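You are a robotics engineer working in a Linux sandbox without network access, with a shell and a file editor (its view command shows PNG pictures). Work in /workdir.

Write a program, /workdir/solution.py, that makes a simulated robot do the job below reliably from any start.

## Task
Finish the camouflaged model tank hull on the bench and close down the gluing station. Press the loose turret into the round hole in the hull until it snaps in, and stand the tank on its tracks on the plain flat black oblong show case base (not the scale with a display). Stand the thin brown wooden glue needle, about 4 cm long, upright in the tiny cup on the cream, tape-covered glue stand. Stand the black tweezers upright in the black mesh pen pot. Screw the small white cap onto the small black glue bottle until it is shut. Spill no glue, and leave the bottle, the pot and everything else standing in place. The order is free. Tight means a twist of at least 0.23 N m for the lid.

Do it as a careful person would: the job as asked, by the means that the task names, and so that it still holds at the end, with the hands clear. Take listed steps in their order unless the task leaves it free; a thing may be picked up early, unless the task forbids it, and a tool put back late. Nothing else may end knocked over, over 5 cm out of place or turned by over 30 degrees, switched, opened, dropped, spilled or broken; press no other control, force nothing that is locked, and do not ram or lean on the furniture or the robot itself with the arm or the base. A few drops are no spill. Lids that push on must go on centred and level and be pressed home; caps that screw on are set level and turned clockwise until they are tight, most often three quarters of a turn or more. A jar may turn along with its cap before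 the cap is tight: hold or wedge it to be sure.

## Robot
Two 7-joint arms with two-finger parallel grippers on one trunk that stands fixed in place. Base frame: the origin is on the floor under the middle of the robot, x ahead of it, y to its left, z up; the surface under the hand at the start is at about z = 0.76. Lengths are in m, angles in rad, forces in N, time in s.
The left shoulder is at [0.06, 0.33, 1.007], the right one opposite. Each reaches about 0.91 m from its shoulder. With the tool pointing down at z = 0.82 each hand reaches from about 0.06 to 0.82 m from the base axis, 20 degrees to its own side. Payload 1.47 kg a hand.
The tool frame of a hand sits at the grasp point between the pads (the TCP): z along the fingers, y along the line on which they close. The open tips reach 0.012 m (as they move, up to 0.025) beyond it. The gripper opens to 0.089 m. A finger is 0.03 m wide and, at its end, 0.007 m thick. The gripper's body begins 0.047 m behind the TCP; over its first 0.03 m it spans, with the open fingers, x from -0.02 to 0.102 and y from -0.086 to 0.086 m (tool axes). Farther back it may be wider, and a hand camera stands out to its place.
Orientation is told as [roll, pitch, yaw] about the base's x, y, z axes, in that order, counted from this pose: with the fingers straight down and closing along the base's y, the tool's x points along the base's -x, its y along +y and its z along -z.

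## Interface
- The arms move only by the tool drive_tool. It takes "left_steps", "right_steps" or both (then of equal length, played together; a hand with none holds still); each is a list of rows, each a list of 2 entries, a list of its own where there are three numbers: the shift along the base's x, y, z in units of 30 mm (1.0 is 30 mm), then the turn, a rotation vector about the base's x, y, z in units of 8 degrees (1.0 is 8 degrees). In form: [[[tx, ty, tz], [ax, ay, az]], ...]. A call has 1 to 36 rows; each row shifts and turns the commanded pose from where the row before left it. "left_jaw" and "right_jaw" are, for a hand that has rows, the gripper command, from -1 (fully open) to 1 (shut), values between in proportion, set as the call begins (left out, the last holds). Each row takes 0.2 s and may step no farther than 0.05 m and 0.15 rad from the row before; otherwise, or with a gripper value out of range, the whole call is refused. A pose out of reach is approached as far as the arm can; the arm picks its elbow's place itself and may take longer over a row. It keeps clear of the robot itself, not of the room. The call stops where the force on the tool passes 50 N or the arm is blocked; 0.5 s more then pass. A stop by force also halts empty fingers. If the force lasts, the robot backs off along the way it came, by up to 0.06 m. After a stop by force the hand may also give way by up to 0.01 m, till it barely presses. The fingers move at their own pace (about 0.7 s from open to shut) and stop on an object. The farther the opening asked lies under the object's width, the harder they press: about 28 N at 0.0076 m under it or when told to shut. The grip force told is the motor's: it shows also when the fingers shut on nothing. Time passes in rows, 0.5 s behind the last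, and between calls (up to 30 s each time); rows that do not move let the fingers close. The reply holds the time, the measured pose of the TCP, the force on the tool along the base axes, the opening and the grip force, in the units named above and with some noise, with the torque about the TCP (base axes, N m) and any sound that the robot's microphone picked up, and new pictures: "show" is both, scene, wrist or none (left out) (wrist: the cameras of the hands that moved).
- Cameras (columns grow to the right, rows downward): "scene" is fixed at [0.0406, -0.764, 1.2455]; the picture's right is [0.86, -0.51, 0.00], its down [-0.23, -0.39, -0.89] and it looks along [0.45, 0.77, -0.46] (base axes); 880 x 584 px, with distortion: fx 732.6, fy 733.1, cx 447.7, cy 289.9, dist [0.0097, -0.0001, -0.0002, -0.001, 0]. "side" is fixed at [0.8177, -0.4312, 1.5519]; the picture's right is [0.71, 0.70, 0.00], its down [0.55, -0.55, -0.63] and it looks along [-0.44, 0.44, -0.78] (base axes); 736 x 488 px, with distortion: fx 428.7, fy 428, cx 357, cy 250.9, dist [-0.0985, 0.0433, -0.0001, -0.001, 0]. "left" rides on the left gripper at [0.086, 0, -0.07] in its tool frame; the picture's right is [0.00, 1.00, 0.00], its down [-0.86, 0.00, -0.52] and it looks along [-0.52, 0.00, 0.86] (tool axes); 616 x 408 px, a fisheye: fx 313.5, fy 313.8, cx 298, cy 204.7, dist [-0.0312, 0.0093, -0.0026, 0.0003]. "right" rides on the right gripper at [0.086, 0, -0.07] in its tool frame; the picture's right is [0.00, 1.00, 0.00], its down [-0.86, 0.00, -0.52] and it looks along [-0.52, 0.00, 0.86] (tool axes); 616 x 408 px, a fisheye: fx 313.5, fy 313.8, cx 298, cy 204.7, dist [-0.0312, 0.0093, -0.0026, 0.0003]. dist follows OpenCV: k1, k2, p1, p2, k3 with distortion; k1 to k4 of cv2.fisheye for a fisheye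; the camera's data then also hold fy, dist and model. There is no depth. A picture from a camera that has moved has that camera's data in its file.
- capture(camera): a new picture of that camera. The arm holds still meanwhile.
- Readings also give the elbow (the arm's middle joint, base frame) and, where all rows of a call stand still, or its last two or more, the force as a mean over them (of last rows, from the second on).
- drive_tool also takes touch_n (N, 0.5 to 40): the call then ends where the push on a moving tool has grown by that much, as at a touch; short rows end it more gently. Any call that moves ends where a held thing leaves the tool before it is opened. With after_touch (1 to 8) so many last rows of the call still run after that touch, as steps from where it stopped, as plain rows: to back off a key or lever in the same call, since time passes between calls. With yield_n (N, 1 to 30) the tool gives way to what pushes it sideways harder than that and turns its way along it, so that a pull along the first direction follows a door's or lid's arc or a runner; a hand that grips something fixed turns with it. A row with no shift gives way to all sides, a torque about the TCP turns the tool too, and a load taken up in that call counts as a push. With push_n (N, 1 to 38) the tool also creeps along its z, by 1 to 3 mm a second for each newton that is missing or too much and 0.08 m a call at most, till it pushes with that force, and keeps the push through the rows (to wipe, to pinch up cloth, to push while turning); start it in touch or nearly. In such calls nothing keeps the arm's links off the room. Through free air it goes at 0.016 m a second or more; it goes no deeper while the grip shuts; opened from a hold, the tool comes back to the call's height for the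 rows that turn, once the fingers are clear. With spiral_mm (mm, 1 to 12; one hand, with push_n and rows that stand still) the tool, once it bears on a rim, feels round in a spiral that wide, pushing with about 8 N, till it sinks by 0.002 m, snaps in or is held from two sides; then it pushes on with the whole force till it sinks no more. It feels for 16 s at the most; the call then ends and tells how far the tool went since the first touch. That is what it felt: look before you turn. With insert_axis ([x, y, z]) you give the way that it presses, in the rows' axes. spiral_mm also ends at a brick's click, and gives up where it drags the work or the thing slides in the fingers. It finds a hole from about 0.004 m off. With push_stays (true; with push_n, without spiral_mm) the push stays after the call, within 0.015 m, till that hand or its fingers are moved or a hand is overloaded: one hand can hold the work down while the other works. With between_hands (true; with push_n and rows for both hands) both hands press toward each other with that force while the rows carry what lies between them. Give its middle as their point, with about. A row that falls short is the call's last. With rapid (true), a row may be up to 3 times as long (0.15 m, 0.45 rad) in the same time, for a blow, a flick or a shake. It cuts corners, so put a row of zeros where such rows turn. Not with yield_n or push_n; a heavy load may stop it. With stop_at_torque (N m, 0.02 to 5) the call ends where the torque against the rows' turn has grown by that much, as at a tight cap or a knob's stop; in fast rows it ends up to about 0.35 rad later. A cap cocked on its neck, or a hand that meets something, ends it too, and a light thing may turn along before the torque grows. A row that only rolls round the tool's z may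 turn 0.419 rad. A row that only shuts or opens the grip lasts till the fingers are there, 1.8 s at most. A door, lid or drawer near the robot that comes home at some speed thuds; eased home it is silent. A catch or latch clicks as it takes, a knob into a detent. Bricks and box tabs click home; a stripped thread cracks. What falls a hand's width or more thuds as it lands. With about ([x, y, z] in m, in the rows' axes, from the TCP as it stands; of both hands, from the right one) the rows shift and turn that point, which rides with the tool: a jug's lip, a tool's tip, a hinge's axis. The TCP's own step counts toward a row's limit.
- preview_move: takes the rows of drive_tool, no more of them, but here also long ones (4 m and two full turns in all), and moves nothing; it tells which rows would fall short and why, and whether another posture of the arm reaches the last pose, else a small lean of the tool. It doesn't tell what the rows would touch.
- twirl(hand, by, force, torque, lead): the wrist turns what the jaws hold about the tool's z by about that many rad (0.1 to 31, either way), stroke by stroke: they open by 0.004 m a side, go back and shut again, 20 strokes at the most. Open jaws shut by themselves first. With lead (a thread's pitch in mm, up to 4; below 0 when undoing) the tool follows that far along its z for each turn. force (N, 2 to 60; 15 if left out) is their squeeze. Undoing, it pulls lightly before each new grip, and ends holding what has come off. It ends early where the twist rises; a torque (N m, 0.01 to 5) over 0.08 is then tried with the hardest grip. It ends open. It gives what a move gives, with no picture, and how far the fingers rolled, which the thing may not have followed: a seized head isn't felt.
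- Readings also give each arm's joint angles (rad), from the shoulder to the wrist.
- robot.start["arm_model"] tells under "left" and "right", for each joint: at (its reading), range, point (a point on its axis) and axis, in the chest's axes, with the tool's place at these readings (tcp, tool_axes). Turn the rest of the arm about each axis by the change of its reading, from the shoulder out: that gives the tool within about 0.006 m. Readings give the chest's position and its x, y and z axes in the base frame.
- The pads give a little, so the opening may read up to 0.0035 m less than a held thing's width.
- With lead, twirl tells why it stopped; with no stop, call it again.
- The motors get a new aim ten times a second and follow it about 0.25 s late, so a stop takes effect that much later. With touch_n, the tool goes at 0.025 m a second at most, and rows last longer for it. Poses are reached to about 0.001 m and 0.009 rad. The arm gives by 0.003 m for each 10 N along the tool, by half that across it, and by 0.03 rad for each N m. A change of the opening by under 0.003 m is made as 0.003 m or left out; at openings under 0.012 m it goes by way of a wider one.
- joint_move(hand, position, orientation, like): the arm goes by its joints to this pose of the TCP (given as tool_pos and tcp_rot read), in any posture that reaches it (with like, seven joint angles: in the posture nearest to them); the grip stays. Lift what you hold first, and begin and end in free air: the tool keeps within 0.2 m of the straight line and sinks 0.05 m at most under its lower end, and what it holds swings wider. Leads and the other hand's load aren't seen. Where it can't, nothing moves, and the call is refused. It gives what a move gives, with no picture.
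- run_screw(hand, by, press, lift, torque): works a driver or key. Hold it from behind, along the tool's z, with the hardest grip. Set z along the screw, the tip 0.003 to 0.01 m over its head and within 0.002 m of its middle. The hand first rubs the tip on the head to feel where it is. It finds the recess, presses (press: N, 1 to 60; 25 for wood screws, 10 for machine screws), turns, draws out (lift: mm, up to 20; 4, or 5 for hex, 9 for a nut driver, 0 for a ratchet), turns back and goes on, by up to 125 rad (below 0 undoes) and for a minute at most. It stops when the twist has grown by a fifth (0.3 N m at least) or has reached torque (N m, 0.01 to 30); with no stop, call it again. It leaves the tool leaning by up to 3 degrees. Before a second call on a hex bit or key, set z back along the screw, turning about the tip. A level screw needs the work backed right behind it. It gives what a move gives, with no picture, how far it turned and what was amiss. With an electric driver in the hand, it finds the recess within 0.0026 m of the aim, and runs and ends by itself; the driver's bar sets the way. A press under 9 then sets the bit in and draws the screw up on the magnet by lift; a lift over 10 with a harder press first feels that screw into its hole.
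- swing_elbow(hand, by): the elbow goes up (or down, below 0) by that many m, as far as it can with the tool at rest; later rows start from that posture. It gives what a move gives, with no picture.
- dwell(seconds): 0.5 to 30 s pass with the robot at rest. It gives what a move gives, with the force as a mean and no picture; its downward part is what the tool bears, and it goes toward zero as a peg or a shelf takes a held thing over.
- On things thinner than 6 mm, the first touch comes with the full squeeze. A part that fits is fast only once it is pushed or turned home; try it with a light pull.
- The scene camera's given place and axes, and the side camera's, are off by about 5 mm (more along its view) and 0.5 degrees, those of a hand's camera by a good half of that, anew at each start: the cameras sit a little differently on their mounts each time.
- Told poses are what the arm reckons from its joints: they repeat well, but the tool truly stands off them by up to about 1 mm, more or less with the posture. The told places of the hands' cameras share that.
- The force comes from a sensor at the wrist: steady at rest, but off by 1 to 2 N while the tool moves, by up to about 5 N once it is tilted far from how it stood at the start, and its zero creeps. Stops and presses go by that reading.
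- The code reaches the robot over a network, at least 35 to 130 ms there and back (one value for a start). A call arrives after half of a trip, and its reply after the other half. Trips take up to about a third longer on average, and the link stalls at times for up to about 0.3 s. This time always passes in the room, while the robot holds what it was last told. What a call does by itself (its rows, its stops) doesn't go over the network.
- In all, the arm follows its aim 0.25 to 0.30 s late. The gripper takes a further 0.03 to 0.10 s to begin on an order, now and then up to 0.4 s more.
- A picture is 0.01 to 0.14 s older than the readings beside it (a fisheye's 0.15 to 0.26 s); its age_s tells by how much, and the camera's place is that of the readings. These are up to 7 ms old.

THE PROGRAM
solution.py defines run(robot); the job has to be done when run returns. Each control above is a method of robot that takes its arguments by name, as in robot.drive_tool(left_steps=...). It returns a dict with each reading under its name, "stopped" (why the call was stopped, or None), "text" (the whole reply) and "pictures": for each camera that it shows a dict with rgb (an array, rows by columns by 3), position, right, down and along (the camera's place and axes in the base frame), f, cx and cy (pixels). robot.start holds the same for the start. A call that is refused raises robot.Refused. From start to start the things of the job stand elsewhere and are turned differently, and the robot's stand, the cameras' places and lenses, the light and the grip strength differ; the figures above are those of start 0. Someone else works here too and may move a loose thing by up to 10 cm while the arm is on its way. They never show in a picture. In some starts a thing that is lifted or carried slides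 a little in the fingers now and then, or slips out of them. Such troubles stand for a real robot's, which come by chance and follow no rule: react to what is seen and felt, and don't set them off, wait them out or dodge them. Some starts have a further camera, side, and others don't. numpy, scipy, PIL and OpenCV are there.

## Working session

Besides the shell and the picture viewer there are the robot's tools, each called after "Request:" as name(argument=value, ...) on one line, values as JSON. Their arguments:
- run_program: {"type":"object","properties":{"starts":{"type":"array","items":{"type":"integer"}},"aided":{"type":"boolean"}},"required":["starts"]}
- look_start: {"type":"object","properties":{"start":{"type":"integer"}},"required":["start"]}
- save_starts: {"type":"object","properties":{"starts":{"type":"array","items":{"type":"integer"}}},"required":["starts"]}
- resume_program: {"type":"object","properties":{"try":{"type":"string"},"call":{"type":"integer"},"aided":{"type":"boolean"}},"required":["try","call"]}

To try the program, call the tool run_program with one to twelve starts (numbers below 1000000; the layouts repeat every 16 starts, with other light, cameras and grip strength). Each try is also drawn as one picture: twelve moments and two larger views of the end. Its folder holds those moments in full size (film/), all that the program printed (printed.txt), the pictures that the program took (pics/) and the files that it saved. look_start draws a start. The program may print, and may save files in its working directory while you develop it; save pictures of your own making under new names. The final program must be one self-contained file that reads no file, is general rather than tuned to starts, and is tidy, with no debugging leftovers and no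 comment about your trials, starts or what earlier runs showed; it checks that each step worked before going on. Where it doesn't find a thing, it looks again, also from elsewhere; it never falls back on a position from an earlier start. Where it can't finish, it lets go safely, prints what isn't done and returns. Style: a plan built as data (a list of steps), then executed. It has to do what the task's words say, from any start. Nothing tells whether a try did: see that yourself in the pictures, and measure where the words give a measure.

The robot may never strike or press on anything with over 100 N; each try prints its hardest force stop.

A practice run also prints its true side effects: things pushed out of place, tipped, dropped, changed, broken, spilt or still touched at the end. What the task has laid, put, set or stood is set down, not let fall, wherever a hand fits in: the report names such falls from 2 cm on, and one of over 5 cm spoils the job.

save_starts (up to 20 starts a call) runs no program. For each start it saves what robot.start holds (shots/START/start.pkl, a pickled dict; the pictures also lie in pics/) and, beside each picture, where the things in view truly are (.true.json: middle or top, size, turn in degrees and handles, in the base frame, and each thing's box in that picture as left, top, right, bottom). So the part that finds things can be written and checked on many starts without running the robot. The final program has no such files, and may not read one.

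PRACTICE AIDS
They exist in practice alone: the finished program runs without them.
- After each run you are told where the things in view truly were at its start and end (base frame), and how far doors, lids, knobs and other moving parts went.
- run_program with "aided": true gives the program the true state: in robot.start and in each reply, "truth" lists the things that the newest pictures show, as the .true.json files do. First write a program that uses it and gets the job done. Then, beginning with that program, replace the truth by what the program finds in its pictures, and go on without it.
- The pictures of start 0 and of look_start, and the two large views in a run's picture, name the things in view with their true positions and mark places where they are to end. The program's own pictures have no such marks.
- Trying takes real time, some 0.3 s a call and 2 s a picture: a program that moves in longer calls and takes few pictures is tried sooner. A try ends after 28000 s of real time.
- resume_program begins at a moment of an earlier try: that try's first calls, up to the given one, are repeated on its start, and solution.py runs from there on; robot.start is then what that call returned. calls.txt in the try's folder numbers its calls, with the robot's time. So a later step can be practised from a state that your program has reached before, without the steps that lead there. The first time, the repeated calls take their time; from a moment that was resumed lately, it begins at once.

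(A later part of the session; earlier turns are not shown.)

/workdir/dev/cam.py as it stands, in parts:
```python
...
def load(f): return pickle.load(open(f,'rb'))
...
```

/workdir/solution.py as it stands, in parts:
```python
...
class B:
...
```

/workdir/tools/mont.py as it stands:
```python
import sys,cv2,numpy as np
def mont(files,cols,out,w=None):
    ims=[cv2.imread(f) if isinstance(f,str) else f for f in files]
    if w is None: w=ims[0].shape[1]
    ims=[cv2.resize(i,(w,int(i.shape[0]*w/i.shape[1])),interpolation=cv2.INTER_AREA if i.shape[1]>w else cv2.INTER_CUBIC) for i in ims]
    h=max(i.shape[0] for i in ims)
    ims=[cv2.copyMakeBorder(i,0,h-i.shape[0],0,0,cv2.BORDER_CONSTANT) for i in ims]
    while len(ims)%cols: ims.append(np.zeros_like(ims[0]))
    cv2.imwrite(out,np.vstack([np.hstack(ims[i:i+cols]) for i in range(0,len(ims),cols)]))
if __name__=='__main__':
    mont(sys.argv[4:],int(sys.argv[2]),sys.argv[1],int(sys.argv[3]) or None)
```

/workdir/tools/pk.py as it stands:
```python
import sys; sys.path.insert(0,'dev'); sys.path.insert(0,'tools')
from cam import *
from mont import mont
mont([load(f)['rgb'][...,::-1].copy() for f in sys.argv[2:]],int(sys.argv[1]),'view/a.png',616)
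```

```bash
mkdir -p /workdir/src; cd /workdir; cat > src/a_head.py <<'E'
"""Finish the model tank and close down the gluing station.

A tool pose is the array (x, y, z, heading, tilt).  The jaws always close along a level line.  The
heading is the compass direction of the hand's camera side; the tilt is 0 with the fingers straight
down and grows as the camera side rises.  Lengths are in m, angles in rad.
"""
import math
import warnings
from dataclasses import dataclass, field

import cv2
import numpy as np
from scipy import ndimage
from scipy.spatial.transform import Rotation

BENCH = 0.76            # height of the bench top
CLUTTER = 0.787         # only the fingers go below this height
AIRY = 1.0              # height at which an arm may change its posture
WIDE_OPEN = 0.0888
DEG = math.pi / 180
UP = np.array([0.0, 0.0, 1.0])


class Setback(Exception):
    """A step did not work; the message says how that showed."""


# ------------------------------------------------------------------------------------- geometry

def norm(v, **kw):
    return np.linalg.norm(v, axis=-1, **kw)


def wrap(angle):
    return (angle + math.pi) % math.tau - math.pi


def compass(angle):
    """Level unit vector(s) at the angle from the base's x."""
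    angle = np.asarray(angle, float)
    return np.stack([np.cos(angle), np.sin(angle), 0 * angle], -1)


def bearing(v):
    return math.atan2(v[1], v[0])


def circle(count):
    return np.arange(count) * math.tau / count


def level(p, z):
    return np.array([p[0], p[1], z])


def turn(axis, angle):
    """Rotation matrices about the coordinate axis with this index."""
    angle = np.asarray(angle, float)
    i, j = (axis + 1) % 3, (axis + 2) % 3
    m = np.zeros(angle.shape + (3, 3))
    m[..., axis, axis] = 1
    m[..., i, i] = m[..., j, j] = np.cos(angle)
    m[..., j, i] = np.sin(angle)
    m[..., i, j] = -m[..., j, i]
    return m


def tool_axes(pose):
    return turn(2, pose[..., 3]) @ turn(1, -pose[..., 4]) * [1, -1, -1]


def pose_for(point, heading, tilt=0.0, spot=(0.0, 0.0, 0.0)):
    """The pose that brings a spot, given in tool axes, to the point."""
    pose = np.array([*point, heading, tilt], float)
    pose[:3] -= tool_axes(pose) @ spot
    return pose


def moved(pose, shift):
    return pose + np.r_[shift, 0, 0]


def raised(pose, height):
    return moved(pose, UP * max(height - pose[2], 0))


def between(keys, count):
    """The keys (next to last axis) joined by straight lines of so many steps each."""
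    keys = np.asarray(keys, float)
    share = np.arange(1, count + 1)[:, None] / count
    legs = keys[..., :-1, None, :] + share * np.diff(keys, axis=-2)[..., None, :]
    return np.concatenate([keys[..., :1, :], legs.reshape(*keys.shape[:-2], -1, keys.shape[-1])], -2)


def oblong(length, width, start=None):
    """Corners of a rectangle along x, centred unless its start is given."""
    x = -length / 2 if start is None else start
    return np.array([[x, -width / 2], [x + length, -width / 2], [x + length, width / 2], [x, width / 2]])


def disc(radius, count=24):
    return radius * compass(circle(count))[:, :2]

E
cat > src/b_arm.py <<'E'

# ------------------------------------------------------------------------------ arms and the room

def tip_reach(gap):
    """How far the fingertips stand out beyond the TCP at this opening."""
    return float(np.interp(gap, [0, 0.011, 0.022, 0.045, 0.067, WIDE_OPEN],
                           [0.0244, 0.025, 0.0253, 0.0236, 0.0195, 0.0124]))


def hand_balls(gap):
    """Balls (x, y, z, radius; tool axes) that cover the fingers, and those of the rest of the hand."""
    tip, y = tip_reach(gap), gap / 2
    fingers = [(x, y + 0.0035, tip - back, 0.0035)
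               for x in (-0.012, -0.004, 0.004, 0.012) for back in (0.0035, 0.013, 0.025, 0.037)]
    fingers += [(x, y + 0.008, tip - back, 0.005) for x in (-0.004, 0.004) for back in (0.012, 0.024, 0.036)]
    fingers += [(0, y + 0.014, tip - 0.05, 0.012)]
    body = [(0, 0.04 + 0.41 * gap, -0.04 - 0.3 * gap, 0.013), (0, 0.02 + 0.25 * gap, -0.045, 0.014),
            (0, 0.032, -0.067, 0.023), (0, 0.011, -0.067, 0.023), (0, 0.024, -0.1, 0.03), (0, 0.014, -0.135, 0.039)]
    fingers, body = (np.vstack([part, np.multiply(part, [1, -1, 1, 1])]) for part in (fingers, body))
    middle = [(-0.04, 0, -0.093, 0.022), (-0.04, 0, -0.106, 0.021), (0.094, 0, -0.08, 0.02),
              (0.07, 0, -0.097, 0.01), (0.05, 0, -0.111, 0.01), (0, 0, -0.18, 0.05), (0, 0, -0.23, 0.05)]
    return fingers, np.vstack([body, middle])


def carried(balls, place, axes):
    """Tool-frame balls in the base frame, for any array of tool places and axes."""
    centres = place[..., None, :] + balls[:, :3] @ np.swapaxes(axes, -1, -2)
    return np.concatenate([centres, np.broadcast_to(balls[:, 3:], centres.shape[:-1] + (1,))], -1)


def ball_gap(a, b):
    """Least distance between two sets of balls (next to last axis)."""
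    square = (a[..., :3] ** 2).sum(-1)[..., :, None] + (b[..., :3] ** 2).sum(-1)[..., None, :]
    apart = np.sqrt(np.maximum(square - 2 * a[..., :3] @ np.swapaxes(b[..., :3], -1, -2), 0))
    return (apart - a[..., :, None, 3] - b[..., None, :, 3]).min((-1, -2))


class Chain:
    """Kinematics of one arm; every method takes whole arrays of postures."""

    UPPER = np.array([0.0525, 0, 0.293])
    FORE = np.array([-0.0775, 0, 0.3425])
    HAND = np.array([-0.076, 0, 0.2468])
    FLIP = np.diag([-1.0, -1.0, 1.0])

    def __init__(self, model, chest):
        self.shoulder = np.add(model["point"][0], chest)
        self.limits = np.array(model["range"])
        self.sign = np.ones(7)
        self.sign[::2] = np.sign(model["axis"][0][2])

    def forward(self, q):
        """Place and axes of the tool, the elbow, the wrist, and the axes of the seven links."""
        links, axes = [], np.eye(3)
        for joint in range(7):
            axes = axes @ turn(2 - joint % 2, q[..., joint] * self.sign[joint])
            links.append(axes)
        elbow = self.shoulder + links[2] @ self.UPPER
        wrist = elbow + links[3] @ self.FORE
        return wrist + links[5] @ self.HAND, axes @ self.FLIP, elbow, wrist, links

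    def postures(self, pose):
        """All postures that reach the pose, on a grid of angles of the last joint."""
        q7 = np.linspace(*self.limits[6], 240)
        r6 = tool_axes(pose) @ self.FLIP @ turn(2, -q7)
        span = pose[:3] - r6 @ self.HAND - self.shoulder
        length = norm(span, keepdims=True)
        a, b = norm(self.UPPER), norm(self.FORE)
        found = []
        with np.errstate(invalid="ignore", divide="ignore"):
            q4 = (np.arccos((length[:, 0] ** 2 - a * a - b * b) / (2 * a * b))
                  + math.atan2(*self.UPPER[::2]) - math.atan2(*self.FORE[::2]))
            bend = turn(1, q4)
            u, u3 = span / length, (self.UPPER + bend @ self.FORE) / length
            v3 = np.cross([0, 1, 0], u3)
            along = (u * r6[:, :, 1]).sum(1, keepdims=True)
            across = r6[:, :, 1] - along * u
            size = norm(across, keepdims=True)
            cos = -((bend[:, :, 2] * u3).sum(1) / (bend[:, :, 2] * v3).sum(1))[:, None] * along / size
            for side in (1, -1):
                v = (cos * across + side * np.sqrt(1 - cos ** 2) * np.cross(u, across)) / size
                r3 = np.stack([u, v, np.cross(u, v)], 2) @ np.stack([u3, v3, np.cross(u3, v3)], 1)
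                rest = np.swapaxes(r3 @ bend, 1, 2) @ r6
                q5, q6 = np.arctan2(-rest[:, 0, 1], rest[:, 1, 1]), np.arctan2(-rest[:, 2, 0], rest[:, 2, 2])
                for k in (1, -1):
                    found.append(np.c_[np.arctan2(k * r3[:, 1, 2], k * r3[:, 0, 2]), k * np.arccos(r3[:, 2, 2]),
                                       np.arctan2(k * r3[:, 2, 1], -k * r3[:, 2, 0]), q4, q5, q6, q7])
            q = np.vstack(found) * self.sign
            return q[self.leeway(q).min(1) > 0.15]

    def good_postures(self, pose, count):
        """The most relaxed postures at the pose, unlike each other."""
        q, chosen = self.postures(pose), []
        q = q[np.argsort(self.strain(q))]
        while len(q) and len(chosen) < count:
            chosen.append(q[0])
            q = q[norm(q - q[0]) > 1.0]
        return chosen

    def leeway(self, q):
        return np.minimum(q - self.limits[:, 0], self.limits[:, 1] - q)

    def strain(self, q):
        """How awkward a posture is: joints near their limits, a low elbow, twisted arms."""
        low_elbow = self.shoulder[2] + 0.3 - self.forward(q)[2][..., 2]
        return (12 * (np.clip(0.45 - self.leeway(q), 0, None) ** 2).sum(-1) + 2 * low_elbow
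                + 0.05 * q[..., 2] ** 2 + 0.02 * q[..., 4] ** 2)

    def follow(self, q, path):
        """The postures through which the robot's least-motion control takes q along the paths."""
        goal_axes, trail, miss = tool_axes(path), [], 0
        for step in range(path.shape[-2]):
            for _ in range(2):
                place, axes, elbow, wrist, links = self.forward(q)
                pivots = np.stack([self.shoulder + 0 * place] * 3 + [elbow, wrist, wrist, place], -2)
                spins = np.stack([link[..., 2 - j % 2] for j, link in enumerate(links)], -2) * self.sign[:, None]
                rates = np.concatenate([np.cross(spins, place[..., None, :] - pivots), spins], -1)
                twist = np.cross(axes, goal_axes[..., step, :, :], axis=-2).sum(-1) / 2
                error = np.concatenate([path[..., step, :3] - place, twist], -1)
                square = np.swapaxes(rates, -1, -2) @ rates + 1e-5 * np.eye(6)
                q = q + (rates @ np.linalg.solve(square, error[..., None]))[..., 0]
            trail.append(q)
            miss = np.maximum(miss, norm(error[..., :3]))
        return np.stack(trail, -2), miss

    def link_balls(self, q):
        """Balls round the upper arm (three), the forearm (three) and the wrist (two)."""
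        _, _, elbow, wrist, links = self.forward(q)
        knee = elbow + links[3][..., 0] * self.FORE[0]
        centres = [self.shoulder + 0 * elbow, (self.shoulder + elbow) / 2, elbow, 0.8 * knee + 0.2 * wrist,
                   0.55 * knee + 0.45 * wrist, 0.25 * knee + 0.75 * wrist, wrist, wrist + links[5][..., 0] * self.HAND[0]]
        radii = np.broadcast_to([0.075, 0.075, 0.075, 0.06, 0.055, 0.055, 0.06, 0.05], elbow.shape[:-1] + (8,))
        return np.concatenate([np.stack(centres, -2), radii[..., None]], -1)


class Room:
    """What stands on the bench, as outlines with heights, for measuring clearances."""

    CELL, CORNER, CELLS = 0.002, np.array([-0.1, -0.9]), (600, 900)

    def __init__(self, blocks):
        self.layers = []
        for top in {top for _, top in blocks}:
            free = np.ones(self.CELLS, np.uint8)
            for outline in (outline for outline, height in blocks if height == top):
                cv2.fillPoly(free, [np.round((outline - self.CORNER)[:, ::-1] / self.CELL).astype(np.int32)], 0)
            self.layers.append((top, cv2.distanceTransform(free, cv2.DIST_L2, 5) * self.CELL))

    def clearance(self, balls, floor=-math.inf):
        cell = np.clip(np.round((balls[..., :2] - self.CORNER) / self.CELL).astype(int), 0, np.subtract(self.CELLS, 1))
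        z = balls[..., 2]
        nearest = z - floor
        for top, aside in self.layers:
            nearest = np.minimum(nearest, np.hypot(aside[cell[..., 0], cell[..., 1]], np.maximum(z - top, 0)))
        return (nearest - balls[..., 3]).min(-1)

E
cat > src/c_hand.py <<'E'

# --------------------------------------------------------------------------------------- motion

DOWNWARD = np.diag([-1.0, 1.0, -1.0])       # tool axes at roll, pitch and yaw 0
TRUNK = np.array([(x, y, z, r) for x, y, r in ((0.06, 0.33, 0.065), (0.06, -0.33, 0.065))
                  for z in (0.78, 0.86, 0.94)] + [(-0.1, 0, z, 0.04) for z in np.arange(0.8, 1.6, 0.06)])


@dataclass
class Way:
    """One way of doing something: the poses that a hand goes through, and what speaks against it."""
    hand: "Hand"
    poses: list
    gap: float
    cost: float = 0.0
    note: dict = field(default_factory=dict)


def penalty(clearance, least, ample):
    """0 with ample clearance, rising to 3 at the least that is allowed, endless below that."""
    return np.where(clearance < least, np.inf, 3 * np.clip((ample - clearance) / (ample - least), 0, 1) ** 2)


class Hand:
    """One arm with its gripper: readings, straight moves, and routes that keep clear of everything."""

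    def __init__(self, robot, side, readings):
        self.robot, self.side, self.readings = robot, side, readings
        self.chain = Chain(robot.start["arm_model"][side], robot.start["chest position"])
        self.other = None
        self.load = np.zeros((0, 4))            # balls round what is held
        self.aim = None                         # the commanded place and axes, while they are known
        outward = np.sign(self.chain.shoulder[1])
        self.rest = np.array([0.3, 0.42 * outward, 1.12, 0.0, 0.0])

    def read(self, name):
        return np.array(self.readings[f"{self.side}_{name}"])

    place = property(lambda self: self.read("tool_pos"))
    axes = property(lambda self: Rotation.from_euler("xyz", self.read("tcp_rot")).as_matrix() @ DOWNWARD)
    joints = property(lambda self: self.read("joint angles"))
    gap = property(lambda self: float(self.read("finger_gap")))

    @property
    def pose(self):
        axes = self.axes
        return np.r_[self.place, math.atan2(axes[0, 1], -axes[1, 1]), math.atan2(axes[2, 0], -axes[2, 2])]

    def call(self, control, **arguments):
        try:
            reply = getattr(self.robot, control)(**arguments)
        except self.robot.Refused as refusal:
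            raise Setback(f"{control} was refused: {refusal}") from None
        self.readings.update(reply)
        return reply

    def drive(self, rows, gap=None, **options):
        """One drive_tool call; a row is a shift in m and a rotation vector in rad."""
        options[f"{self.side}_steps"] = [[(row[:3] / 0.03).tolist(), (row[3:] / (8 * DEG)).tolist()] for row in rows]
        if gap is not None:
            options[f"{self.side}_jaw"] = float(np.clip(1 - 2 * gap / WIDE_OPEN, -1, 1))
        reply = self.call("drive_tool", **options)
        if reply["stopped"] or "push_n" in options:
            self.aim = None
        return reply

    def set_gap(self, gap):
        self.drive(np.zeros((1, 6)), gap)
        return self.gap

    def line(self, *poses, step=0.03, **options):
        """Straight through the poses, by the short way round to the first; tells why it stopped, if it did."""
        start = self.pose
        start[3] = poses[0][3] + wrap(start[3] - poses[0][3])
        place, axes = self.aim or (self.place, self.axes)
        rows = []
        for a, b in zip((start, *poses), poses):
            count = max(1, math.ceil(norm(b[:3] - a[:3]) / step), math.ceil(norm(b[3:] - a[3:]) / 0.12))
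            for pose in between([a, b], count)[1:]:
                rows.append(np.r_[pose[:3] - place, Rotation.from_matrix(tool_axes(pose) @ axes.T).as_rotvec()])
                place, axes = pose[:3], tool_axes(pose)
        for first in range(0, len(rows), 36):
            stopped = self.drive(rows[first:first + 36], **options)["stopped"]
            if stopped:
                return stopped
        self.aim = place, axes
        return None

    def go(self, *poses, **options):
        """Like line, but the hand has to get there."""
        for _ in range(3):
            stopped = self.line(*poses, **options)
            if stopped:
                raise Setback(f"the {self.side} hand was {stopped}")
            if norm(self.place - poses[-1][:3]) < 0.002:
                return
            self.aim, poses = None, poses[-1:]
        raise Setback(f"the {self.side} hand did not reach its place")

    def touch(self, pose, force=3.0):
        """Slowly toward the pose; tells whether something was met on the way."""
        return bool(self.line(pose, step=0.004, touch_n=force))

    def balls(self, q=None, gap=None):
        """Balls round the whole arm, as it stands unless told otherwise."""
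        q = self.joints if q is None else q
        hand = carried(np.vstack(hand_balls(self.gap if gap is None else gap)), *self.chain.forward(q)[:2])
        return np.concatenate([hand, self.chain.link_balls(q)], -2)

    def hand_cost(self, room, place, axes, gap, near):
        """Penalty for how close the hand and its load come to things; near allows working distances."""
        fingers, body = (carried(balls, place, axes) for balls in hand_balls(gap))
        cost = penalty(room.clearance(body, CLUTTER), 0.002, 0.02 if near else 0.03)
        if near:
            return (cost + penalty(room.clearance(fingers), 0.0, 0.008)).max(-1)
        ends = np.concatenate([fingers, carried(self.load, place, axes)], -2)
        clear = room.clearance(ends, CLUTTER)
        allowed = np.minimum(clear[..., :1], clear[..., -1:]) - 0.001
        return (cost + np.where(clear < np.minimum(allowed, 0.012), np.inf, 0)).max(-1)

    def arm_cost(self, room, trail, gap):
        """Penalty for trails of postures: strain, and closeness to the room and to the robot."""
        links = self.chain.link_balls(trail)
        body = carried(hand_balls(gap)[1], *self.chain.forward(trail)[:2])
        outer = np.concatenate([body, links[..., 2:, :]], -2)
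        own = np.minimum(ball_gap(outer, TRUNK), ball_gap(body, links[..., :4, :]))
        cost = (penalty(room.clearance(links[..., 1:, :], CLUTTER), 0.01, 0.04) + penalty(own, 0.0, 0.03)
                + penalty(self.chain.leeway(trail).min(-1), 0.12, 0.3) / 3 + self.chain.strain(trail))
        return cost.max(-1), outer

    def rate(self, room, q, paths, gap):
        """Cost of following each path from the posture q with the other arm where it is, and the trails."""
        trail, miss = self.chain.follow(q, paths)
        cost, outer = self.arm_cost(room, trail, gap)
        cost = cost + penalty(ball_gap(outer, self.other.balls()[32:]).min(-1), 0.01, 0.05)
        return np.where(miss < 0.004, cost, np.inf), trail

    def direct_routes(self, room, ways):
        """For each way, routes up, across and down that leave the posture to the robot: (cost, way, keys)."""
        here, routes = self.pose, []
        for way in ways:
            first = way.poses[0]
            short = wrap(first[3] - here[3])
            for swing in (short, short - math.copysign(math.tau, short))[:1 + (abs(short) > 0.6)]:
                poses = np.add(way.poses, [0, 0, 0, here[3] + swing - first[3], 0])
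                heights = np.unique(np.maximum([0.85, 0.88, 0.92, 0.97, 1.03, 1.1], min(here[2], first[2])))
                keys = np.array([[here, raised(here, z), raised(poses[0], z), *poses] for z in heights])
                paths = between(keys[:, :4], 14)
                cost = self.hand_cost(room, paths[..., :3], tool_axes(paths), max(way.gap, self.gap), near=False)
                cost = cost + 2 * norm(np.diff(keys[:, :4, :3], axis=1)).sum(1) + 0.15 * abs(swing)
                if np.isfinite(cost.min()):
                    routes.append((way.cost + cost.min(), way, keys[cost.argmin()]))
        if not routes:
            return []
        paths = between([keys for _, _, keys in routes], 14)
        extra, _ = self.rate(room, np.tile(self.joints, (len(paths), 1)), paths, max(way.gap for way in ways))
        return [(cost + more, way, keys) for (cost, way, keys), more in zip(routes, extra) if np.isfinite(more)]

    def free_postures(self, room, ways):
        """For each way, postures high above its first pose from which it can be gone: (cost, way, trail)."""
        starts = [(way, q) for way in ways for q in self.chain.good_postures(raised(way.poses[0], AIRY), 4)]
        if not starts:
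            return []
        paths = between([[raised(way.poses[0], AIRY), *way.poses] for way, _ in starts], 14)
        cost, trails = self.rate(room, np.array([q for _, q in starts]), paths, max(way.gap for way in ways))
        return [(way.cost + more, way, trail) for (way, _), more, trail in zip(starts, cost, trails) if np.isfinite(more)]

    def swing(self, room, goal):
        """Rise, then go by the joints to the posture goal."""
        self.go(raised(self.pose, AIRY))
        rests = self.chain.good_postures(self.rest, 3)
        halfway = (self.joints + goal) / 2
        for via in ([], [halfway - [0, 0.3 * np.sign(halfway[1]), 0, 0, 0, 0, 0]], *([q] for q in rests)):
            keys = np.array([self.joints, *via, goal])
            trail = between(keys, 30)
            cost, outer = self.arm_cost(room, trail, self.gap)
            cost += self.hand_cost(room, *self.chain.forward(trail)[:2], self.gap, near=False)
            if np.isfinite(cost) and ball_gap(outer, self.other.balls()).min() > 0.01:
                break
        else:
            raise Setback(f"no free way for the {self.side} arm")
        self.aim = None
        for a, b in zip(keys, keys[1:]):
            for q in between([a, b], math.ceil(abs(b - a)[:6].max() / 0.7 + 0.01))[1:]:
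                place, axes = self.chain.forward(q)[:2]
                with warnings.catch_warnings():
                    warnings.simplefilter("ignore")
                    angles = Rotation.from_matrix(axes @ DOWNWARD).as_euler("xyz")
                reply = self.call("joint_move", hand=self.side, position=place.tolist(),
                                  orientation=angles.tolist(), like=q.tolist())
                if reply["stopped"]:
                    raise Setback(f"the {self.side} arm was {reply['stopped']}")
        self.aim = place, axes


def feasible(room, ways):
    """The ways on which the hand itself stays clear of things, with their closeness added to the cost."""
    kept = []
    for way in ways:
        path = between([way.poses[0], *way.poses], 5)
        cost = way.cost + way.hand.hand_cost(room, path[:, :3], tool_axes(path), way.gap, near=True)
        if np.isfinite(cost):
            kept.append(Way(way.hand, way.poses, way.gap, float(cost), way.note))
    return kept


def reach(room, ways, work_room=None):
    """Choose the best of the ways and bring its hand to the way's first pose.

    work_room is the room without the thing that the way itself is meant to touch.
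    """
    ways, choices = feasible(work_room or room, ways), []
    for hand in dict.fromkeys(way.hand for way in ways):
        own = [way for way in ways if way.hand is hand]
        choices += [(cost, way, keys, None) for cost, way, keys in hand.direct_routes(room, own)]
        for cost, way, trail in hand.free_postures(room, own):
            effort = 2 * norm(way.poses[0][:3] - hand.place) + 0.1 * norm(trail[0] - hand.joints)
            choices.append((cost + effort + (3.0 if len(hand.load) else 0.8), way, None, trail[0]))
    if not choices:
        raise Setback("no arm can get there")
    _, way, keys, posture = min(choices, key=lambda choice: choice[0])
    if posture is None:
        way.hand.go(*keys[1:4])
    else:
        way.hand.swing(room, posture)
        way.hand.go(way.poses[0])
    return way

E
cat > dev/aid.py <<'E'

# ---- development helpers
import pickle, time
class Dev:
    def __init__(s,robot):
        s.robot=robot; s.rd=dict(robot.start); s.n=0; s.T={}
        s.L,s.R=Hand(robot,'left',s.rd),Hand(robot,'right',s.rd); s.L.other,s.R.other=s.R,s.L
        s.note(robot.start)
    def note(s,rep):
        for t in rep.get('truth',[]):
            s.T[t['name']+('' if 'centre' in t else '^')]=t
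    def shot(s,cam,tag=''):
        rep=s.robot.capture(camera=cam); s.note(rep)
        d=dict(rep['pictures'][cam]); d['state']={k:v for k,v in s.rd.items() if k not in('pictures','text')}; d['state']['truth']=rep.get('truth')
        pickle.dump(d,open(f'{s.n:03d}_{tag}.pkl','wb')); s.n+=1
    def at(s,n): t=s.T[n]; return np.array(t.get('centre',t.get('top')))
    def show(s,*names):
        for n in names:
            t=s.T[n]; print('   ',n,t['centre'],t['yaw'],t['tilt'],t['foot_top_z'])
    def tell(s,h,tag,rep=None):
        p=h.pose; x={} if rep is None else {k:v for k,v in rep.items() if not k.startswith(('left','right','chest')) and k not in('time_s','text','pictures','truth') and v is not None and not k.startswith('stopped in')}
        print(tag,h.side,np.round(p[:3],4),np.round(p[3:]/DEG,1),'F',h.read('wrist_force'),'M',h.read('moment'),'gap',h.gap,'q',np.round(h.joints,2),'t',s.rd['time_s'],x)
    def room(s,*without):
        c=s.at('glue cup^')-[0.331,-0.041,0]; o=c[:2]; B=[]
        def add(n,shape,xy,top,yaw=0):
            if n not in without: B.append((shape@turn(2,yaw)[:2,:2].T+xy[:2],top))
        add('box',oblong(0.19,0.19),o+[0.55,-0.43],0.87); add('box',oblong(0.05,0.09),o+[0.44,-0.43],0.815); add('fan',oblong(0.16,0.14),o+[0.56,-0.68],0.92)
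        add('pot',disc(0.041),s.at('pen pot^'),0.858); add('bottle',disc(0.014),s.at('lens glue bottle'),0.838)
        add('stand',oblong(0.04,0.079),o+[0.327,-0.039],0.785); add('cup',disc(0.007),o+[0.331,-0.041],0.798); add('tin',disc(0.028),o+[0.38,-0.066],0.778)
        add('hull',oblong(0.05,0.104),s.at('model tank hull'),0.785,s.T['model tank hull']['yaw']*DEG)
        add('case',oblong(0.08,0.17),s.at('case^'),0.772,s.T['case^']['yaw']*DEG)
        add('glass',disc(0.038),o+[0.57,-0.065],0.778); add('glass',oblong(0.02,0.1),o+[0.555,0.02],0.778)
        return Room(B)
E
cat > dev/e9.py <<'E'
def run(robot):
    d=Dev(robot)
    for h in (d.L,d.R):
        reach(d.room(),[Way(h,[h.rest],WIDE_OPEN)]); d.tell(h,'rest')
    # needle
    n=d.at('glue needle'); yaw=0.0; grip=level(n,BENCH+0.0017)-compass(yaw)*0.0115
    ways=[]
    for h in (d.L,d.R):
        for tilt in (40,45,50,55):
            t=tilt*DEG; corner=np.array([-0.0125+0.003*-math.sin(t)*0,0,tip_reach(0.012)-0.003])
            p=pose_for(level(grip,BENCH+0.003),yaw,t,corner)
            ways.append(Way(h,[moved(p,UP*0.04),p],0.014,abs(tilt-45)*0.02,dict(spot=corner)))
    t0=time.process_time(); w=reach(d.room(),ways); h=w.hand; print('plan',time.process_time()-t0); h.set_gap(0.014); d.tell(h,'pre'); print(w.poses[0]); d.shot(h.side,'npre')
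    h.go(moved(w.poses[1],UP*0.008)); d.tell(h,'near'); print(h.touch(moved(w.poses[1],-UP*0.004),2.5)); d.tell(h,'touch'); print(w.poses[1])
    h.go(moved(h.pose,UP*0.0005)); d.tell(h,'up'); d.shot(h.side,'ndown')
    h.set_gap(0); d.tell(h,'shut'); d.shot(h.side,'nshut'); d.show('glue needle')
    gp=h.pose; ax=h.axes; tip=ax.T@(level(n,BENCH+0.0017)+compass(yaw)*0.0175-h.place); mid=ax.T@(grip-h.place)
    h.load=np.array([[*tip,0.002],[*mid,0.002]])
    h.go(moved(gp,UP*0.05)); d.shot(h.side,'nlift'); d.show('glue needle')
    cup=d.at('glue cup^'); t=gp[4]-math.pi/2
    ways=[Way(h,[pose_for(level(cup,0.798+0.012),a,t,tip),pose_for(level(cup,0.779),a,t,tip)],0.004) for a in circle(24)]
    t0=time.process_time(); w=reach(d.room(),ways,d.room('cup')); print('plan',time.process_time()-t0); d.tell(h,'above'); print(w.poses[0]); d.shot(h.side,'nabove'); d.show('glue needle')
    h.go(moved(w.poses[1],UP*0.012),step=0.01); d.shot(h.side,'nin'); d.show('glue needle')
    h.go(moved(w.poses[1],UP*0.0015),step=0.005); d.tell(h,'in'); d.shot(h.side,'nin'); d.show('glue needle')
    h.set_gap(0.02); d.shot(h.side,'nopen'); d.show('glue needle')
    h.go(moved(h.pose,-h.axes[:,2]*0.04)); d.shot(h.side,'nend'); d.show('glue needle')
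E
cat > tools/mk.sh <<'E'
#!/bin/bash
cd /workdir; cat src/a_head.py src/b_arm.py src/c_hand.py dev/aid.py $@ > solution.py; python -m py_compile solution.py
E
chmod +x tools/mk.sh; tools/mk.sh dev/e9.py; python - <<'E'
import pickle
print([ (t['name'],list(t)) for t in pickle.load(open('/workdir/runs/009_start0/003_lift.pkl','rb'))['state']['truth']][:9])
E
```

```text
[('model tank hull', ['name', 'centre', 'size', 'yaw', 'tilt', 'foot_top_z']), ('case', ['name', 'top', 'size', 'yaw']), ('glue needle', ['name', 'centre', 'size', 'yaw', 'tilt', 'foot_top_z']), ('glue cup', ['name', 'top', 'size', 'yaw']), ('black tweezers', ['name', 'centre', 'size', 'yaw', 'tilt', 'foot_top_z']), ('pen pot', ['name', 'top', 'size', 'yaw']), ('lens glue bottle', ['name', 'centre', 'size', 'yaw', 'tilt', 'foot_top_z']), ('model turret', ['name', 'centre', 'size', 'yaw', 'tilt', 'foot_top_z']), ('grey turret tray', ['name', 'centre', 'size', 'yaw', 'tilt', 'foot_top_z'])]
```

Request:
run_program(starts=[0], aided=true)

```text
start 0: the program crashed; ended at 30 s after 17 calls; force stops 0; side effects: none; picture: runs/012_start0/film.png
truly, at the start (base frame, m): model tank hull middle [0.368, 0.074, 0.771], turned -106.0 degrees; case top [0.316, 0.19, 0.772], turned -86.0 degrees; glue needle middle [0.273, 0.125, 0.762], turned -90.0 degrees; glue cup top [0.331, -0.041, 0.779], turned -90.0 degrees; black tweezers middle [0.264, -0.289, 0.764], turned -65.0 degrees; pen pot top [0.62, -0.237, 0.764], turned 113.0 degrees; lens glue bottle middle [0.664, -0.089, 0.796], turned 116.0 degrees; curing box power switch middle [0.495, -0.365, 0.866], turned to 8.0 degrees (shut 8.0, open -8.0); show case middle [0.316, 0.19, 0.766], turned -86.0 degrees; lid middle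 [0.48, -0.22, 0.768], turned -90.0 degrees; used foil sheet middle [0.36, -0.212, 0.76], its own corners [[0.309, -0.193, 0.76], [0.323, -0.251, 0.76], [0.41, -0.231, 0.76], [0.397, -0.172, 0.76]], 100% lying open; holographic foil sheet middle [0.345, -0.141, 0.76], its own corners [[0.282, -0.115, 0.76], [0.299, -0.192, 0.765], [0.408, -0.168, 0.76], [0.391, -0.09, 0.76]], 100% lying open; clear backing film middle [0.288, -0.196, 0.76], its own corners [[0.271, -0.174, 0.76], [0.284, -0.223, 0.76], [0.305, -0.217, 0.76], [0.292, -0.169, 0.76]], 100% lying open; dusting brush middle [0.462, 0.345, 0.765], turned -86.0 degrees; curing box start button middle [0.495, -0.49, 0.867], slid to -0.0 (shut 0.0, open 0.004); grey turret tray middle [0.585, 0.215, 0.768], turned -90.0 degrees
truly, at the end (base frame, m): model tank hull middle [0.368, 0.074, 0.771], turned -106.0 degrees; case top [0.316, 0.19, 0.772], turned -86.0 degrees; glue needle middle [0.273, 0.129, 0.762], turned 90.0 degrees; glue cup top [0.331, -0.041, 0.779], turned -90.0 degrees; black tweezers middle [0.264, -0.289, 0.764], turned -65.0 degrees; pen pot top [0.62, -0.237, 0.764], turned 113.0 degrees; lens glue bottle middle [0.664, -0.089, 0.796], turned 116.0 degrees; show case middle [0.316, 0.19, 0.766], turned -86.0 degrees; taped glue stand middle [0.327, -0.039, 0.779], turned -97.0 degrees; model stowage box middle [0.405, 0.03, 0.761], turned 20.0 degrees; rolled tape scrap middle [0.362, -0.034, 0.762], turned 7.0 degrees; model road wheel middle [0.376, -0.027, 0.762], turned -69.0 degrees; foil snippet middle [0.416, 0.008, 0.76], its own corners [[0.408, 0.017, 0.76], [0.406, 0.001, 0.76], [0.424, -0.001, 0.76], [0.426, 0.015, 0.76]], 100% lying open; foil snippet middle [0.415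, -0.012, 0.76], its own corners [[0.405, -0.008, 0.76], [0.407, -0.02, 0.76], [0.425, -0.016, 0.76], [0.423, -0.004, 0.76]], 100% lying open; model hatch middle [0.377, -0.051, 0.765], turned 40.0 degrees; model hatch middle [0.374, -0.061, 0.765], turned 7.0 degrees
truly, parts that move: curing box power switch turns from 8 (shut) to -8 (open) degrees: 8 at the start, 8 to 8 on the way, 8 at the end; curing box start button slides from 0 (shut) to 4 (open) mm: -0 at the start, -0 to -0 on the way, -0 at the end; black tweezers leaf turns from 0 (shut) to 2 (open) degrees: -0 at the start, -0 to -0 on the way, -0 at the end; curing box drawer slides from 0 (shut) to 150 (open) mm: 0 at the start, 0 to 0 on the way, 0 at the end
rest left [0.3009 0.4197 1.1213] [-0.   0.1] F [0.1 0.  0. ] M [0.   0.   0.01] gap 0.0888 q [ 0.18 -0.78 -0.3   2.2  -0.21  1.69 -0.07] t 6.6 {}
rest right [ 0.3006 -0.4209  1.1206] [-0.1  0.2] F [-0.1  0.5  0.1] M [-0.07  0.    0.  ] gap 0.0888 q [ 0.06 -0.76 -0.24  2.21 -0.17  1.67 -0.13] t 13.2 {}
plan 0.21764482899999993
pre right [0.2574 0.1253 0.8279] [-0.1 40. ] F [ 0.6 -0.7 -0.9] M [ 0.08 -0.01  0.06] gap 0.0136 q [ 1.86  0.32 -0.5   2.23 -0.9   0.71  2.12] t 23.8 {}
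[0.2569167  0.125      0.82790871 0.         0.6981317 ]
near right [0.2572 0.1249 0.7957] [-0.2 40. ] F [ 0.6 -0.4 -1. ] M [ 0.05 -0.02  0.04] gap 0.0136 q [ 1.85  0.4  -0.49  2.22 -0.92  0.64  2.18] t 25.0 {}
True
touch right [0.2569 0.1248 0.7887] [-0.1 40. ] F [ 0.5 -0.4 -0.7] M [ 0.05 -0.01  0.05] gap 0.0136 q [ 1.84  0.42 -0.49  2.22 -0.93  0.63  2.19] t 26.4 {}
[0.2569167  0.125      0.78790871 0.         0.6981317 ]
up right [0.2571 0.1246 0.7887] [-0.1 40. ] F [ 0.5 -0.5 -0.5] M [0.06 0.01 0.05] gap 0.0136 q [ 1.84  0.42 -0.49  2.22 -0.93  0.63  2.19] t 27.2 {}
shut right [0.2569 0.126  0.7915] [-0.1 40. ] F [ 0.6 -0.3  0.3] M [ 0.07 -0.05  0.05] gap 0.0 q [ 1.84  0.42 -0.49  2.22 -0.92  0.64  2.19] t 29.0 {}
    glue needle [0.273, 0.129, 0.762] 90.0 90 [0.759, 0.764]
    glue needle [0.273, 0.129, 0.762] 90.0 90 [0.759, 0.764]
Traceback (most recent call last):
  File "solution.py", line 542, in run
    t0=time.process_time(); w=reach(d.room(),ways,d.room('cup')); print('plan',time.process_time()-t0); d.tell(h,'above'); print(w.poses[0]); d.shot(h.side,'nabove'); d.show('glue needle')
                              ~~~~~^^^^^^^^^^^^^^^^^^^^^^^^^^^^^
  File "solution.py", line 479, in reach
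    raise Setback("no arm can get there")
<run_path>.Setback: no arm can get there
```

```bash
cd /workdir; python tools/pk.py 2 runs/012_start0/*.pkl
```

```text
(no output)
```

View /workdir/view/a.png

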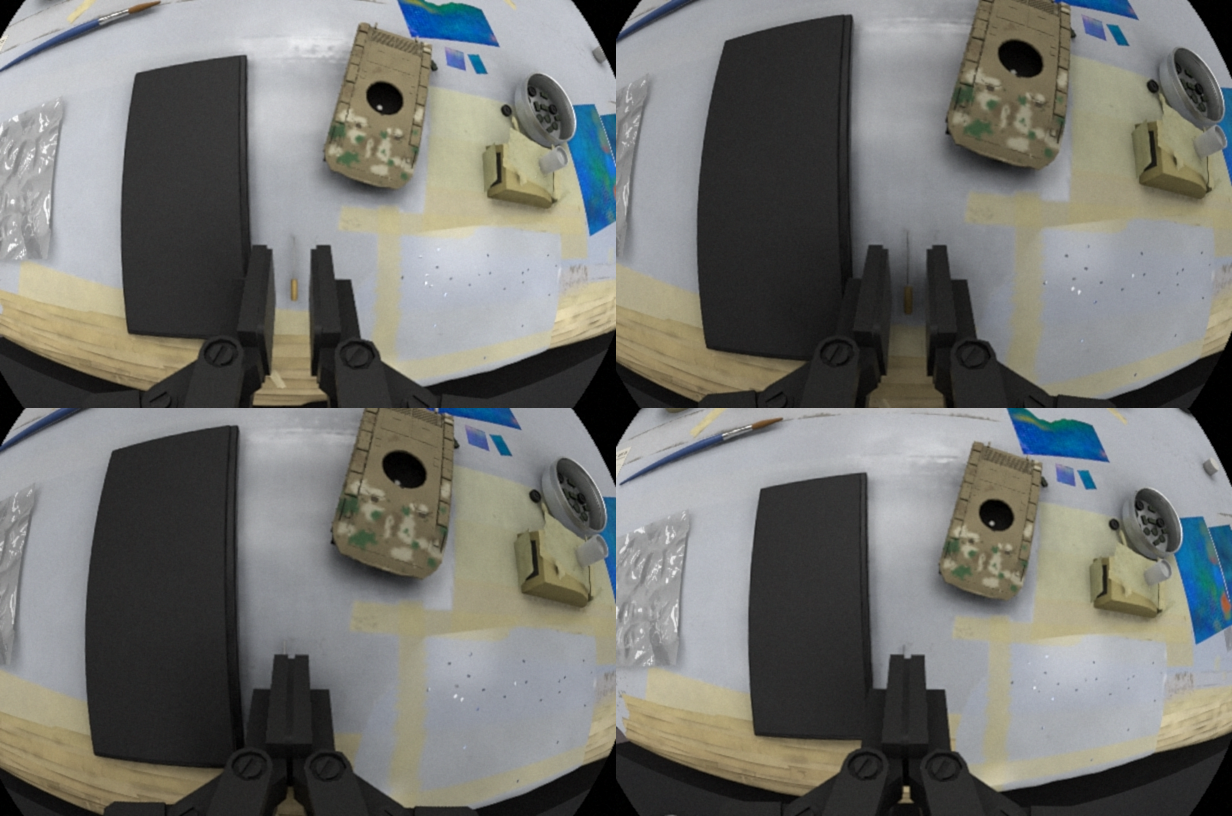

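```bash
cd /workdir; cat > dev/e10.py <<'E'
def run(robot):
    d=Dev(robot); h=d.R
    for tilt,pre in ((40,0.001),(40,0.002),(45,0.0015),(25,0.001),(10,0.001),(50,0.0015)):
        d.shot(h.side,'npre'); n=d.at('glue needle'); d.show('glue needle')
        grip=level(n,BENCH)-compass(0)*0.0115
        t=tilt*DEG; corner=np.array([-0.0155,0,tip_reach(0.012)])
        p=pose_for(grip,0,t,corner)
        h.go(raised(h.pose,0.83)); h.go(moved(p,UP*0.03)); h.set_gap(0.0135); h.go(moved(p,UP*0.006))
        h.touch(moved(p,-UP*0.004),2.5); d.tell(h,f'--- {tilt} {pre} touch {p[2]:.4f}')
        q=moved(h.pose,-UP*pre); h.line(q); d.tell(h,'press')
        h.set_gap(0); d.tell(h,'shut'); d.shot(h.side,'nshut'); d.show('glue needle')
        h.aim=None; h.go(moved(q,UP*0.02)); d.tell(h,'lift'); d.shot(h.side,'nlift'); d.show('glue needle')
        if h.gap>0.0005 or d.at('glue needle')[2]>0.765: h.go(moved(q,UP*0.002)); h.set_gap(0.0135)
E
tools/mk.sh dev/e10.py; cat runs/012_start0/calls.txt | tr '\n' ';'
```

```text
1 6.6 s drive_tool;2 13.2 s drive_tool;3 14.2 s drive_tool;4 15.8 s joint_move;5 17.3 s joint_move;6 19.7 s joint_move;7 22.4 s drive_tool;8 23.8 s drive_tool;9 23.9 s capture;10 25.0 s drive_tool;11 26.4 s drive_tool;12 27.2 s drive_tool;13 27.3 s capture;14 29.0 s drive_tool;15 29.0 s capture;16 30.1 s drive_tool;17 30.2 s capture;
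```

Request:
resume_program(try="runs/012_start0", call=9, aided=true)

```text
start 0: the program crashed; ended at 67 s after 54 calls; force stops 0; side effects: none; picture: runs/013_start0/film.png
truly, at the start (base frame, m): model tank hull middle [0.368, 0.074, 0.771], turned -106.0 degrees; case top [0.316, 0.19, 0.772], turned -86.0 degrees; glue needle middle [0.273, 0.125, 0.762], turned -90.0 degrees; glue cup top [0.331, -0.041, 0.779], turned -90.0 degrees; black tweezers middle [0.264, -0.289, 0.764], turned -65.0 degrees; pen pot top [0.62, -0.237, 0.764], turned 113.0 degrees; lens glue bottle middle [0.664, -0.089, 0.796], turned 116.0 degrees; curing box power switch middle [0.495, -0.365, 0.866], turned to 8.0 degrees (shut 8.0, open -8.0); show case middle [0.316, 0.19, 0.766], turned -86.0 degrees; lid middle [0.48, -0.22, 0.768], turned -90.0 degrees; used foil sheet middle [0.36, -0.212, 0.76], its own corners [[0.309, -0.193, 0.76], [0.323, -0.251, 0.76], [0.41, -0.231, 0.76], [0.397, -0.172, 0.76]], 100% lying open; holographic foil sheet middle [0.345, -0.141, 0.76], its own corners [[0.282, -0.115, 0.76], [0.299, -0.192, 0.765], [0.408, -0.168, 0.76], [0.391, -0.09, 0.76]], 100% lying open; clear backing film middle [0.288, -0.196, 0.76], its own corners [[0.271, -0.174, 0.76], [0.284, -0.223, 0.76], [0.305, -0.217, 0.76], [0.292, -0.169, 0.76]], 100% lying open; dusting brush middle [0.462, 0.345, 0.765], turned -86.0 degrees; curing box start button middle [0.495, -0.49, 0.867], slid to -0.0 (shut 0.0, open 0.004); grey turret tray middle [0.585, 0.215, 0.768], turned -90.0 degrees
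truly, at the end (base frame, m): model tank hull middle [0.368, 0.074, 0.771], turned -106.0 degrees; case top [0.316, 0.19, 0.772], turned -86.0 degrees; glue needle middle [0.446, 0.073, 0.762], turned 87.0 degrees; glue cup top [0.331, -0.041, 0.779], turned -90.0 degrees; black tweezers middle [0.264, -0.289, 0.764], turned -65.0 degrees; pen pot top [0.62, -0.237, 0.764], turned 113.0 degrees; lens glue bottle middle [0.664, -0.089, 0.796], turned 116.0 degrees; show case middle [0.316, 0.19, 0.766], turned -86.0 degrees; taped glue stand middle [0.327, -0.039, 0.779], turned -97.0 degrees; rolled tape scrap middle [0.362, -0.034, 0.762], turned 7.0 degrees; model road wheel middle [0.376, -0.027, 0.762], turned -69.0 degrees; foil snippet middle [0.416, 0.008, 0.76], its own corners [[0.408, 0.017, 0.76], [0.406, 0.001, 0.76], [0.424, -0.001, 0.76], [0.426, 0.015, 0.76]], 100% lying open; foil snippet middle [0.415, -0.012, 0.76], its own corners [[0.405, -0.008, 0.76], [0.407, -0.02, 0.76], [0.425, -0.016, 0.76], [0.423, -0.004, 0.76]], 100% lying open; model hatch middle [0.377, -0.051, 0.765], turned 40.0 degrees; model hatch middle [0.374, -0.061, 0.765], turned 7.0 degrees; model stowage box middle [0.365, -0.069, 0.766], turned -61.0 degrees
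truly, parts that move: curing box power switch turns from 8 (shut) to -8 (open) degrees: 8 at the start, 8 to 8 on the way, 8 at the end; curing box start button slides from 0 (shut) to 4 (open) mm: -0 at the start, -0 to -0 on the way, -0 at the end; black tweezers leaf turns from 0 (shut) to 2 (open) degrees: -0 at the start, -0 to -0 on the way, -0 at the end; curing box drawer slides from 0 (shut) to 150 (open) mm: 0 at the start, 0 to 0 on the way, 0 at the end
 F [ 0.4 -0.6 -1.1] M [ 0.07 -0.06  0.05] gap 0.0036 q [ 1.82  0.37 -0.46  2.22 -0.93  0.68  2.16] t 43.1 {}
    glue needle [0.272, 0.128, 0.78] -91.0 90 [0.779, 0.782]
    glue needle [0.272, 0.128, 0.762] -90.0 90 [0.76, 0.763]
--- 45 0.0015 touch 0.7887 right [0.2522 0.1276 0.7883] [-0.2 45. ] F [ 0.4 -0.9 -0.9] M [ 0.09 -0.06  0.09] gap 0.014 q [ 1.85  0.45 -0.45  2.2  -1.02  0.71  2.31] t 50.9 {}
press right [0.2524 0.1275 0.7882] [-0.2 45. ] F [ 0.5 -1.1  1.8] M [ 0.03 -0.04  0.05] gap 0.014 q [ 1.85  0.45 -0.45  2.2  -1.02  0.71  2.31] t 51.8 {}
shut right [0.2524 0.1276 0.7878] [-0.3 45.1] F [ 0.6 -1.3  1.8] M [ 0.07 -0.07  0.09] gap 0.0036 q [ 1.85  0.45 -0.45  2.2  -1.02  0.71  2.31] t 53.0 {}
    glue needle [0.272, 0.128, 0.762] -90.0 90 [0.76, 0.763]
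lift right [0.2522 0.1271 0.8054] [-0.2 45.1] F [ 0.7 -0.6 -0.9] M [ 0.06 -0.02  0.06] gap 0.0036 q [ 1.85  0.4  -0.44  2.21 -1.01  0.74  2.28] t 54.0 {}
    glue needle [0.272, 0.128, 0.779] -90.0 90 [0.778, 0.781]
    glue needle [0.272, 0.128, 0.762] -90.0 90 [0.76, 0.763]
--- 25 0.001 touch 0.7892 right [0.2634 0.1277 0.7892] [-0.1 25. ] F [ 0.1 -0.1 -0.3] M [ 0.03 -0.01  0.02] gap 0.014 q [ 1.6   0.37 -0.34  2.22 -0.61  0.53  1.81] t 61.4 {}
press right [0.2634 0.1278 0.7892] [-0. 25.] F [ 0.2 -0.9  1.8] M [0.02 0.   0.02] gap 0.014 q [ 1.6   0.37 -0.34  2.22 -0.61  0.53  1.81] t 62.2 {}
shut right [0.2633 0.1282 0.7887] [ 0. 25.] F [0.5 0.  1.7] M [ 0.02 -0.03  0.01] gap 0.0036 q [ 1.6   0.37 -0.34  2.22 -0.61  0.53  1.81] t 63.7 {}
    glue needle [0.272, 0.128, 0.762] -90.0 90 [0.76, 0.764]
lift right [0.2627 0.1286 0.8087] [ 0. 25.] F [ 0.3 -0.3 -0.8] M [ 0.05 -0.02  0.02] gap 0.0036 q [ 1.6   0.32 -0.34  2.22 -0.6   0.58  1.78] t 65.4 {}
    glue needle [0.272, 0.129, 0.782] -90.0 90 [0.78, 0.784]
Traceback (most recent call last):
  File "solution.py", line 533, in run
    if h.gap>0.0005 or d.at('glue needle')[2]>0.765: h.go(moved(q,UP*0.002)); h.set_gap(0.0135)
                                                     ~~~~^^^^^^^^^^^^^^^^^^^
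  File "solution.py", line 353, in go
    raise Setback(f"the {self.side} hand was {stopped}")
<run_path>.Setback: the right hand was stopped in row 1 (right hand): the held thing left the tool; the commanded pose is now the measured one
```

```bash
cd /workdir; head -16 runs/013_start0/printed.txt | cut -c1-200; tail -5 runs/013_start0/calls.txt; python tools/pk.py 3 $(ls runs/013_start0/*.pkl | tail -6)
```

```text
    glue needle [0.273, 0.125, 0.762] -90.0 90 [0.76, 0.763]
--- 40 0.001 touch 0.7891 right [0.2563 0.1249 0.789 ] [-0.1 40. ] F [ 0.6 -0.5 -0.6] M [0.05 0.01 0.04] gap 0.0136 q [ 1.84  0.42 -0.49  2.22 -0.93  0.63  2.2 ] t 28.8 {}
press right [0.2565 0.125  0.789 ] [-0.1 39.9] F [-0.7 -0.3  1.7] M [0.06 0.02 0.05] gap 0.0136 q [ 1.84  0.42 -0.49  2.22 -0.93  0.63  2.2 ] t 29.7 {}
shut right [0.2572 0.1241 0.7885] [-0.2 39.9] F [ 0.7 -0.5  1.8] M [ 0.07 -0.05  0.06] gap 0.0036 q [ 1.84  0.42 -0.49  2.22 -0.93  0.63  2.2 ] t 30.9 {}
    glue needle [0.273, 0.124, 0.762] -90.0 90 [0.76, 0.764]
lift right [0.2558 0.1253 0.8072] [-0.1 39.9] F [ 0.4 -0.4 -0.7] M [ 0.04 -0.03  0.03] gap 0.0036 q [ 1.84  0.37 -0.48  2.22 -0.92  0.67  2.16] t 31.8 {}
    glue needle [0.271, 0.125, 0.78] -90.0 90 [0.778, 0.782]
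    glue needle [0.271, 0.126, 0.762] -90.0 90 [0.76, 0.763]
--- 40 0.002 touch 0.7891 right [0.2549 0.1267 0.7889] [ 0.4 40. ] F [ 0.5 -0.9 -0.4] M [0.1  0.02 0.08] gap 0.014 q [ 1.82  0.42 -0.47  2.22 -0.94  0.64  2.2 ] t 38.9 {}
press right [0.2549 0.1267 0.7888] [ 0.3 40. ] F [-0.1 -2.   3.6] M [ 0.   -0.05  0.04] gap 0.014 q [ 1.82  0.42 -0.47  2.22 -0.94  0.64  2.2 ] t 39.7 {}
shut right [0.2549 0.127  0.7884] [ 0.3 40.1] F [ 0.4 -1.6  3.7] M [ 0.03 -0.04  0.05] gap 0.0036 q [ 1.83  0.42 -0.47  2.22 -0.94  0.64  2.2 ] t 41.4 {}
    glue needle [0.271, 0.127, 0.762] -91.0 90 [0.76, 0.763]
lift right [0.2554 0.1277 0.8072] [ 0.3 40. ] F [ 0.4 -0.6 -1.1] M [ 0.07 -0.06  0.05] gap 0.0036 q [ 1.82  0.37 -0.46  2.22 -0.93  0.68  2.16] t 43.1 {}
    glue needle [0.272, 0.128, 0.78] -91.0 90 [0.779, 0.782]
    glue needle [0.272, 0.128, 0.762] -90.0 90 [0.76, 0.763]
--- 45 0.0015 touch 0.7887 right [0.2522 0.1276 0.7883] [-0.2 45. ] F [ 0.4 -0.9 -0.9] M [ 0.09 -0.06  0.09] gap 0.014 q [ 1.85  0.45 -0.45  2.2  -1.02  0.71  2.31] t 50.9 {}
59 63.8 s capture
60 64.6 s drive_tool
61 65.4 s drive_tool
62 65.5 s capture
63 66.5 s drive_tool
```

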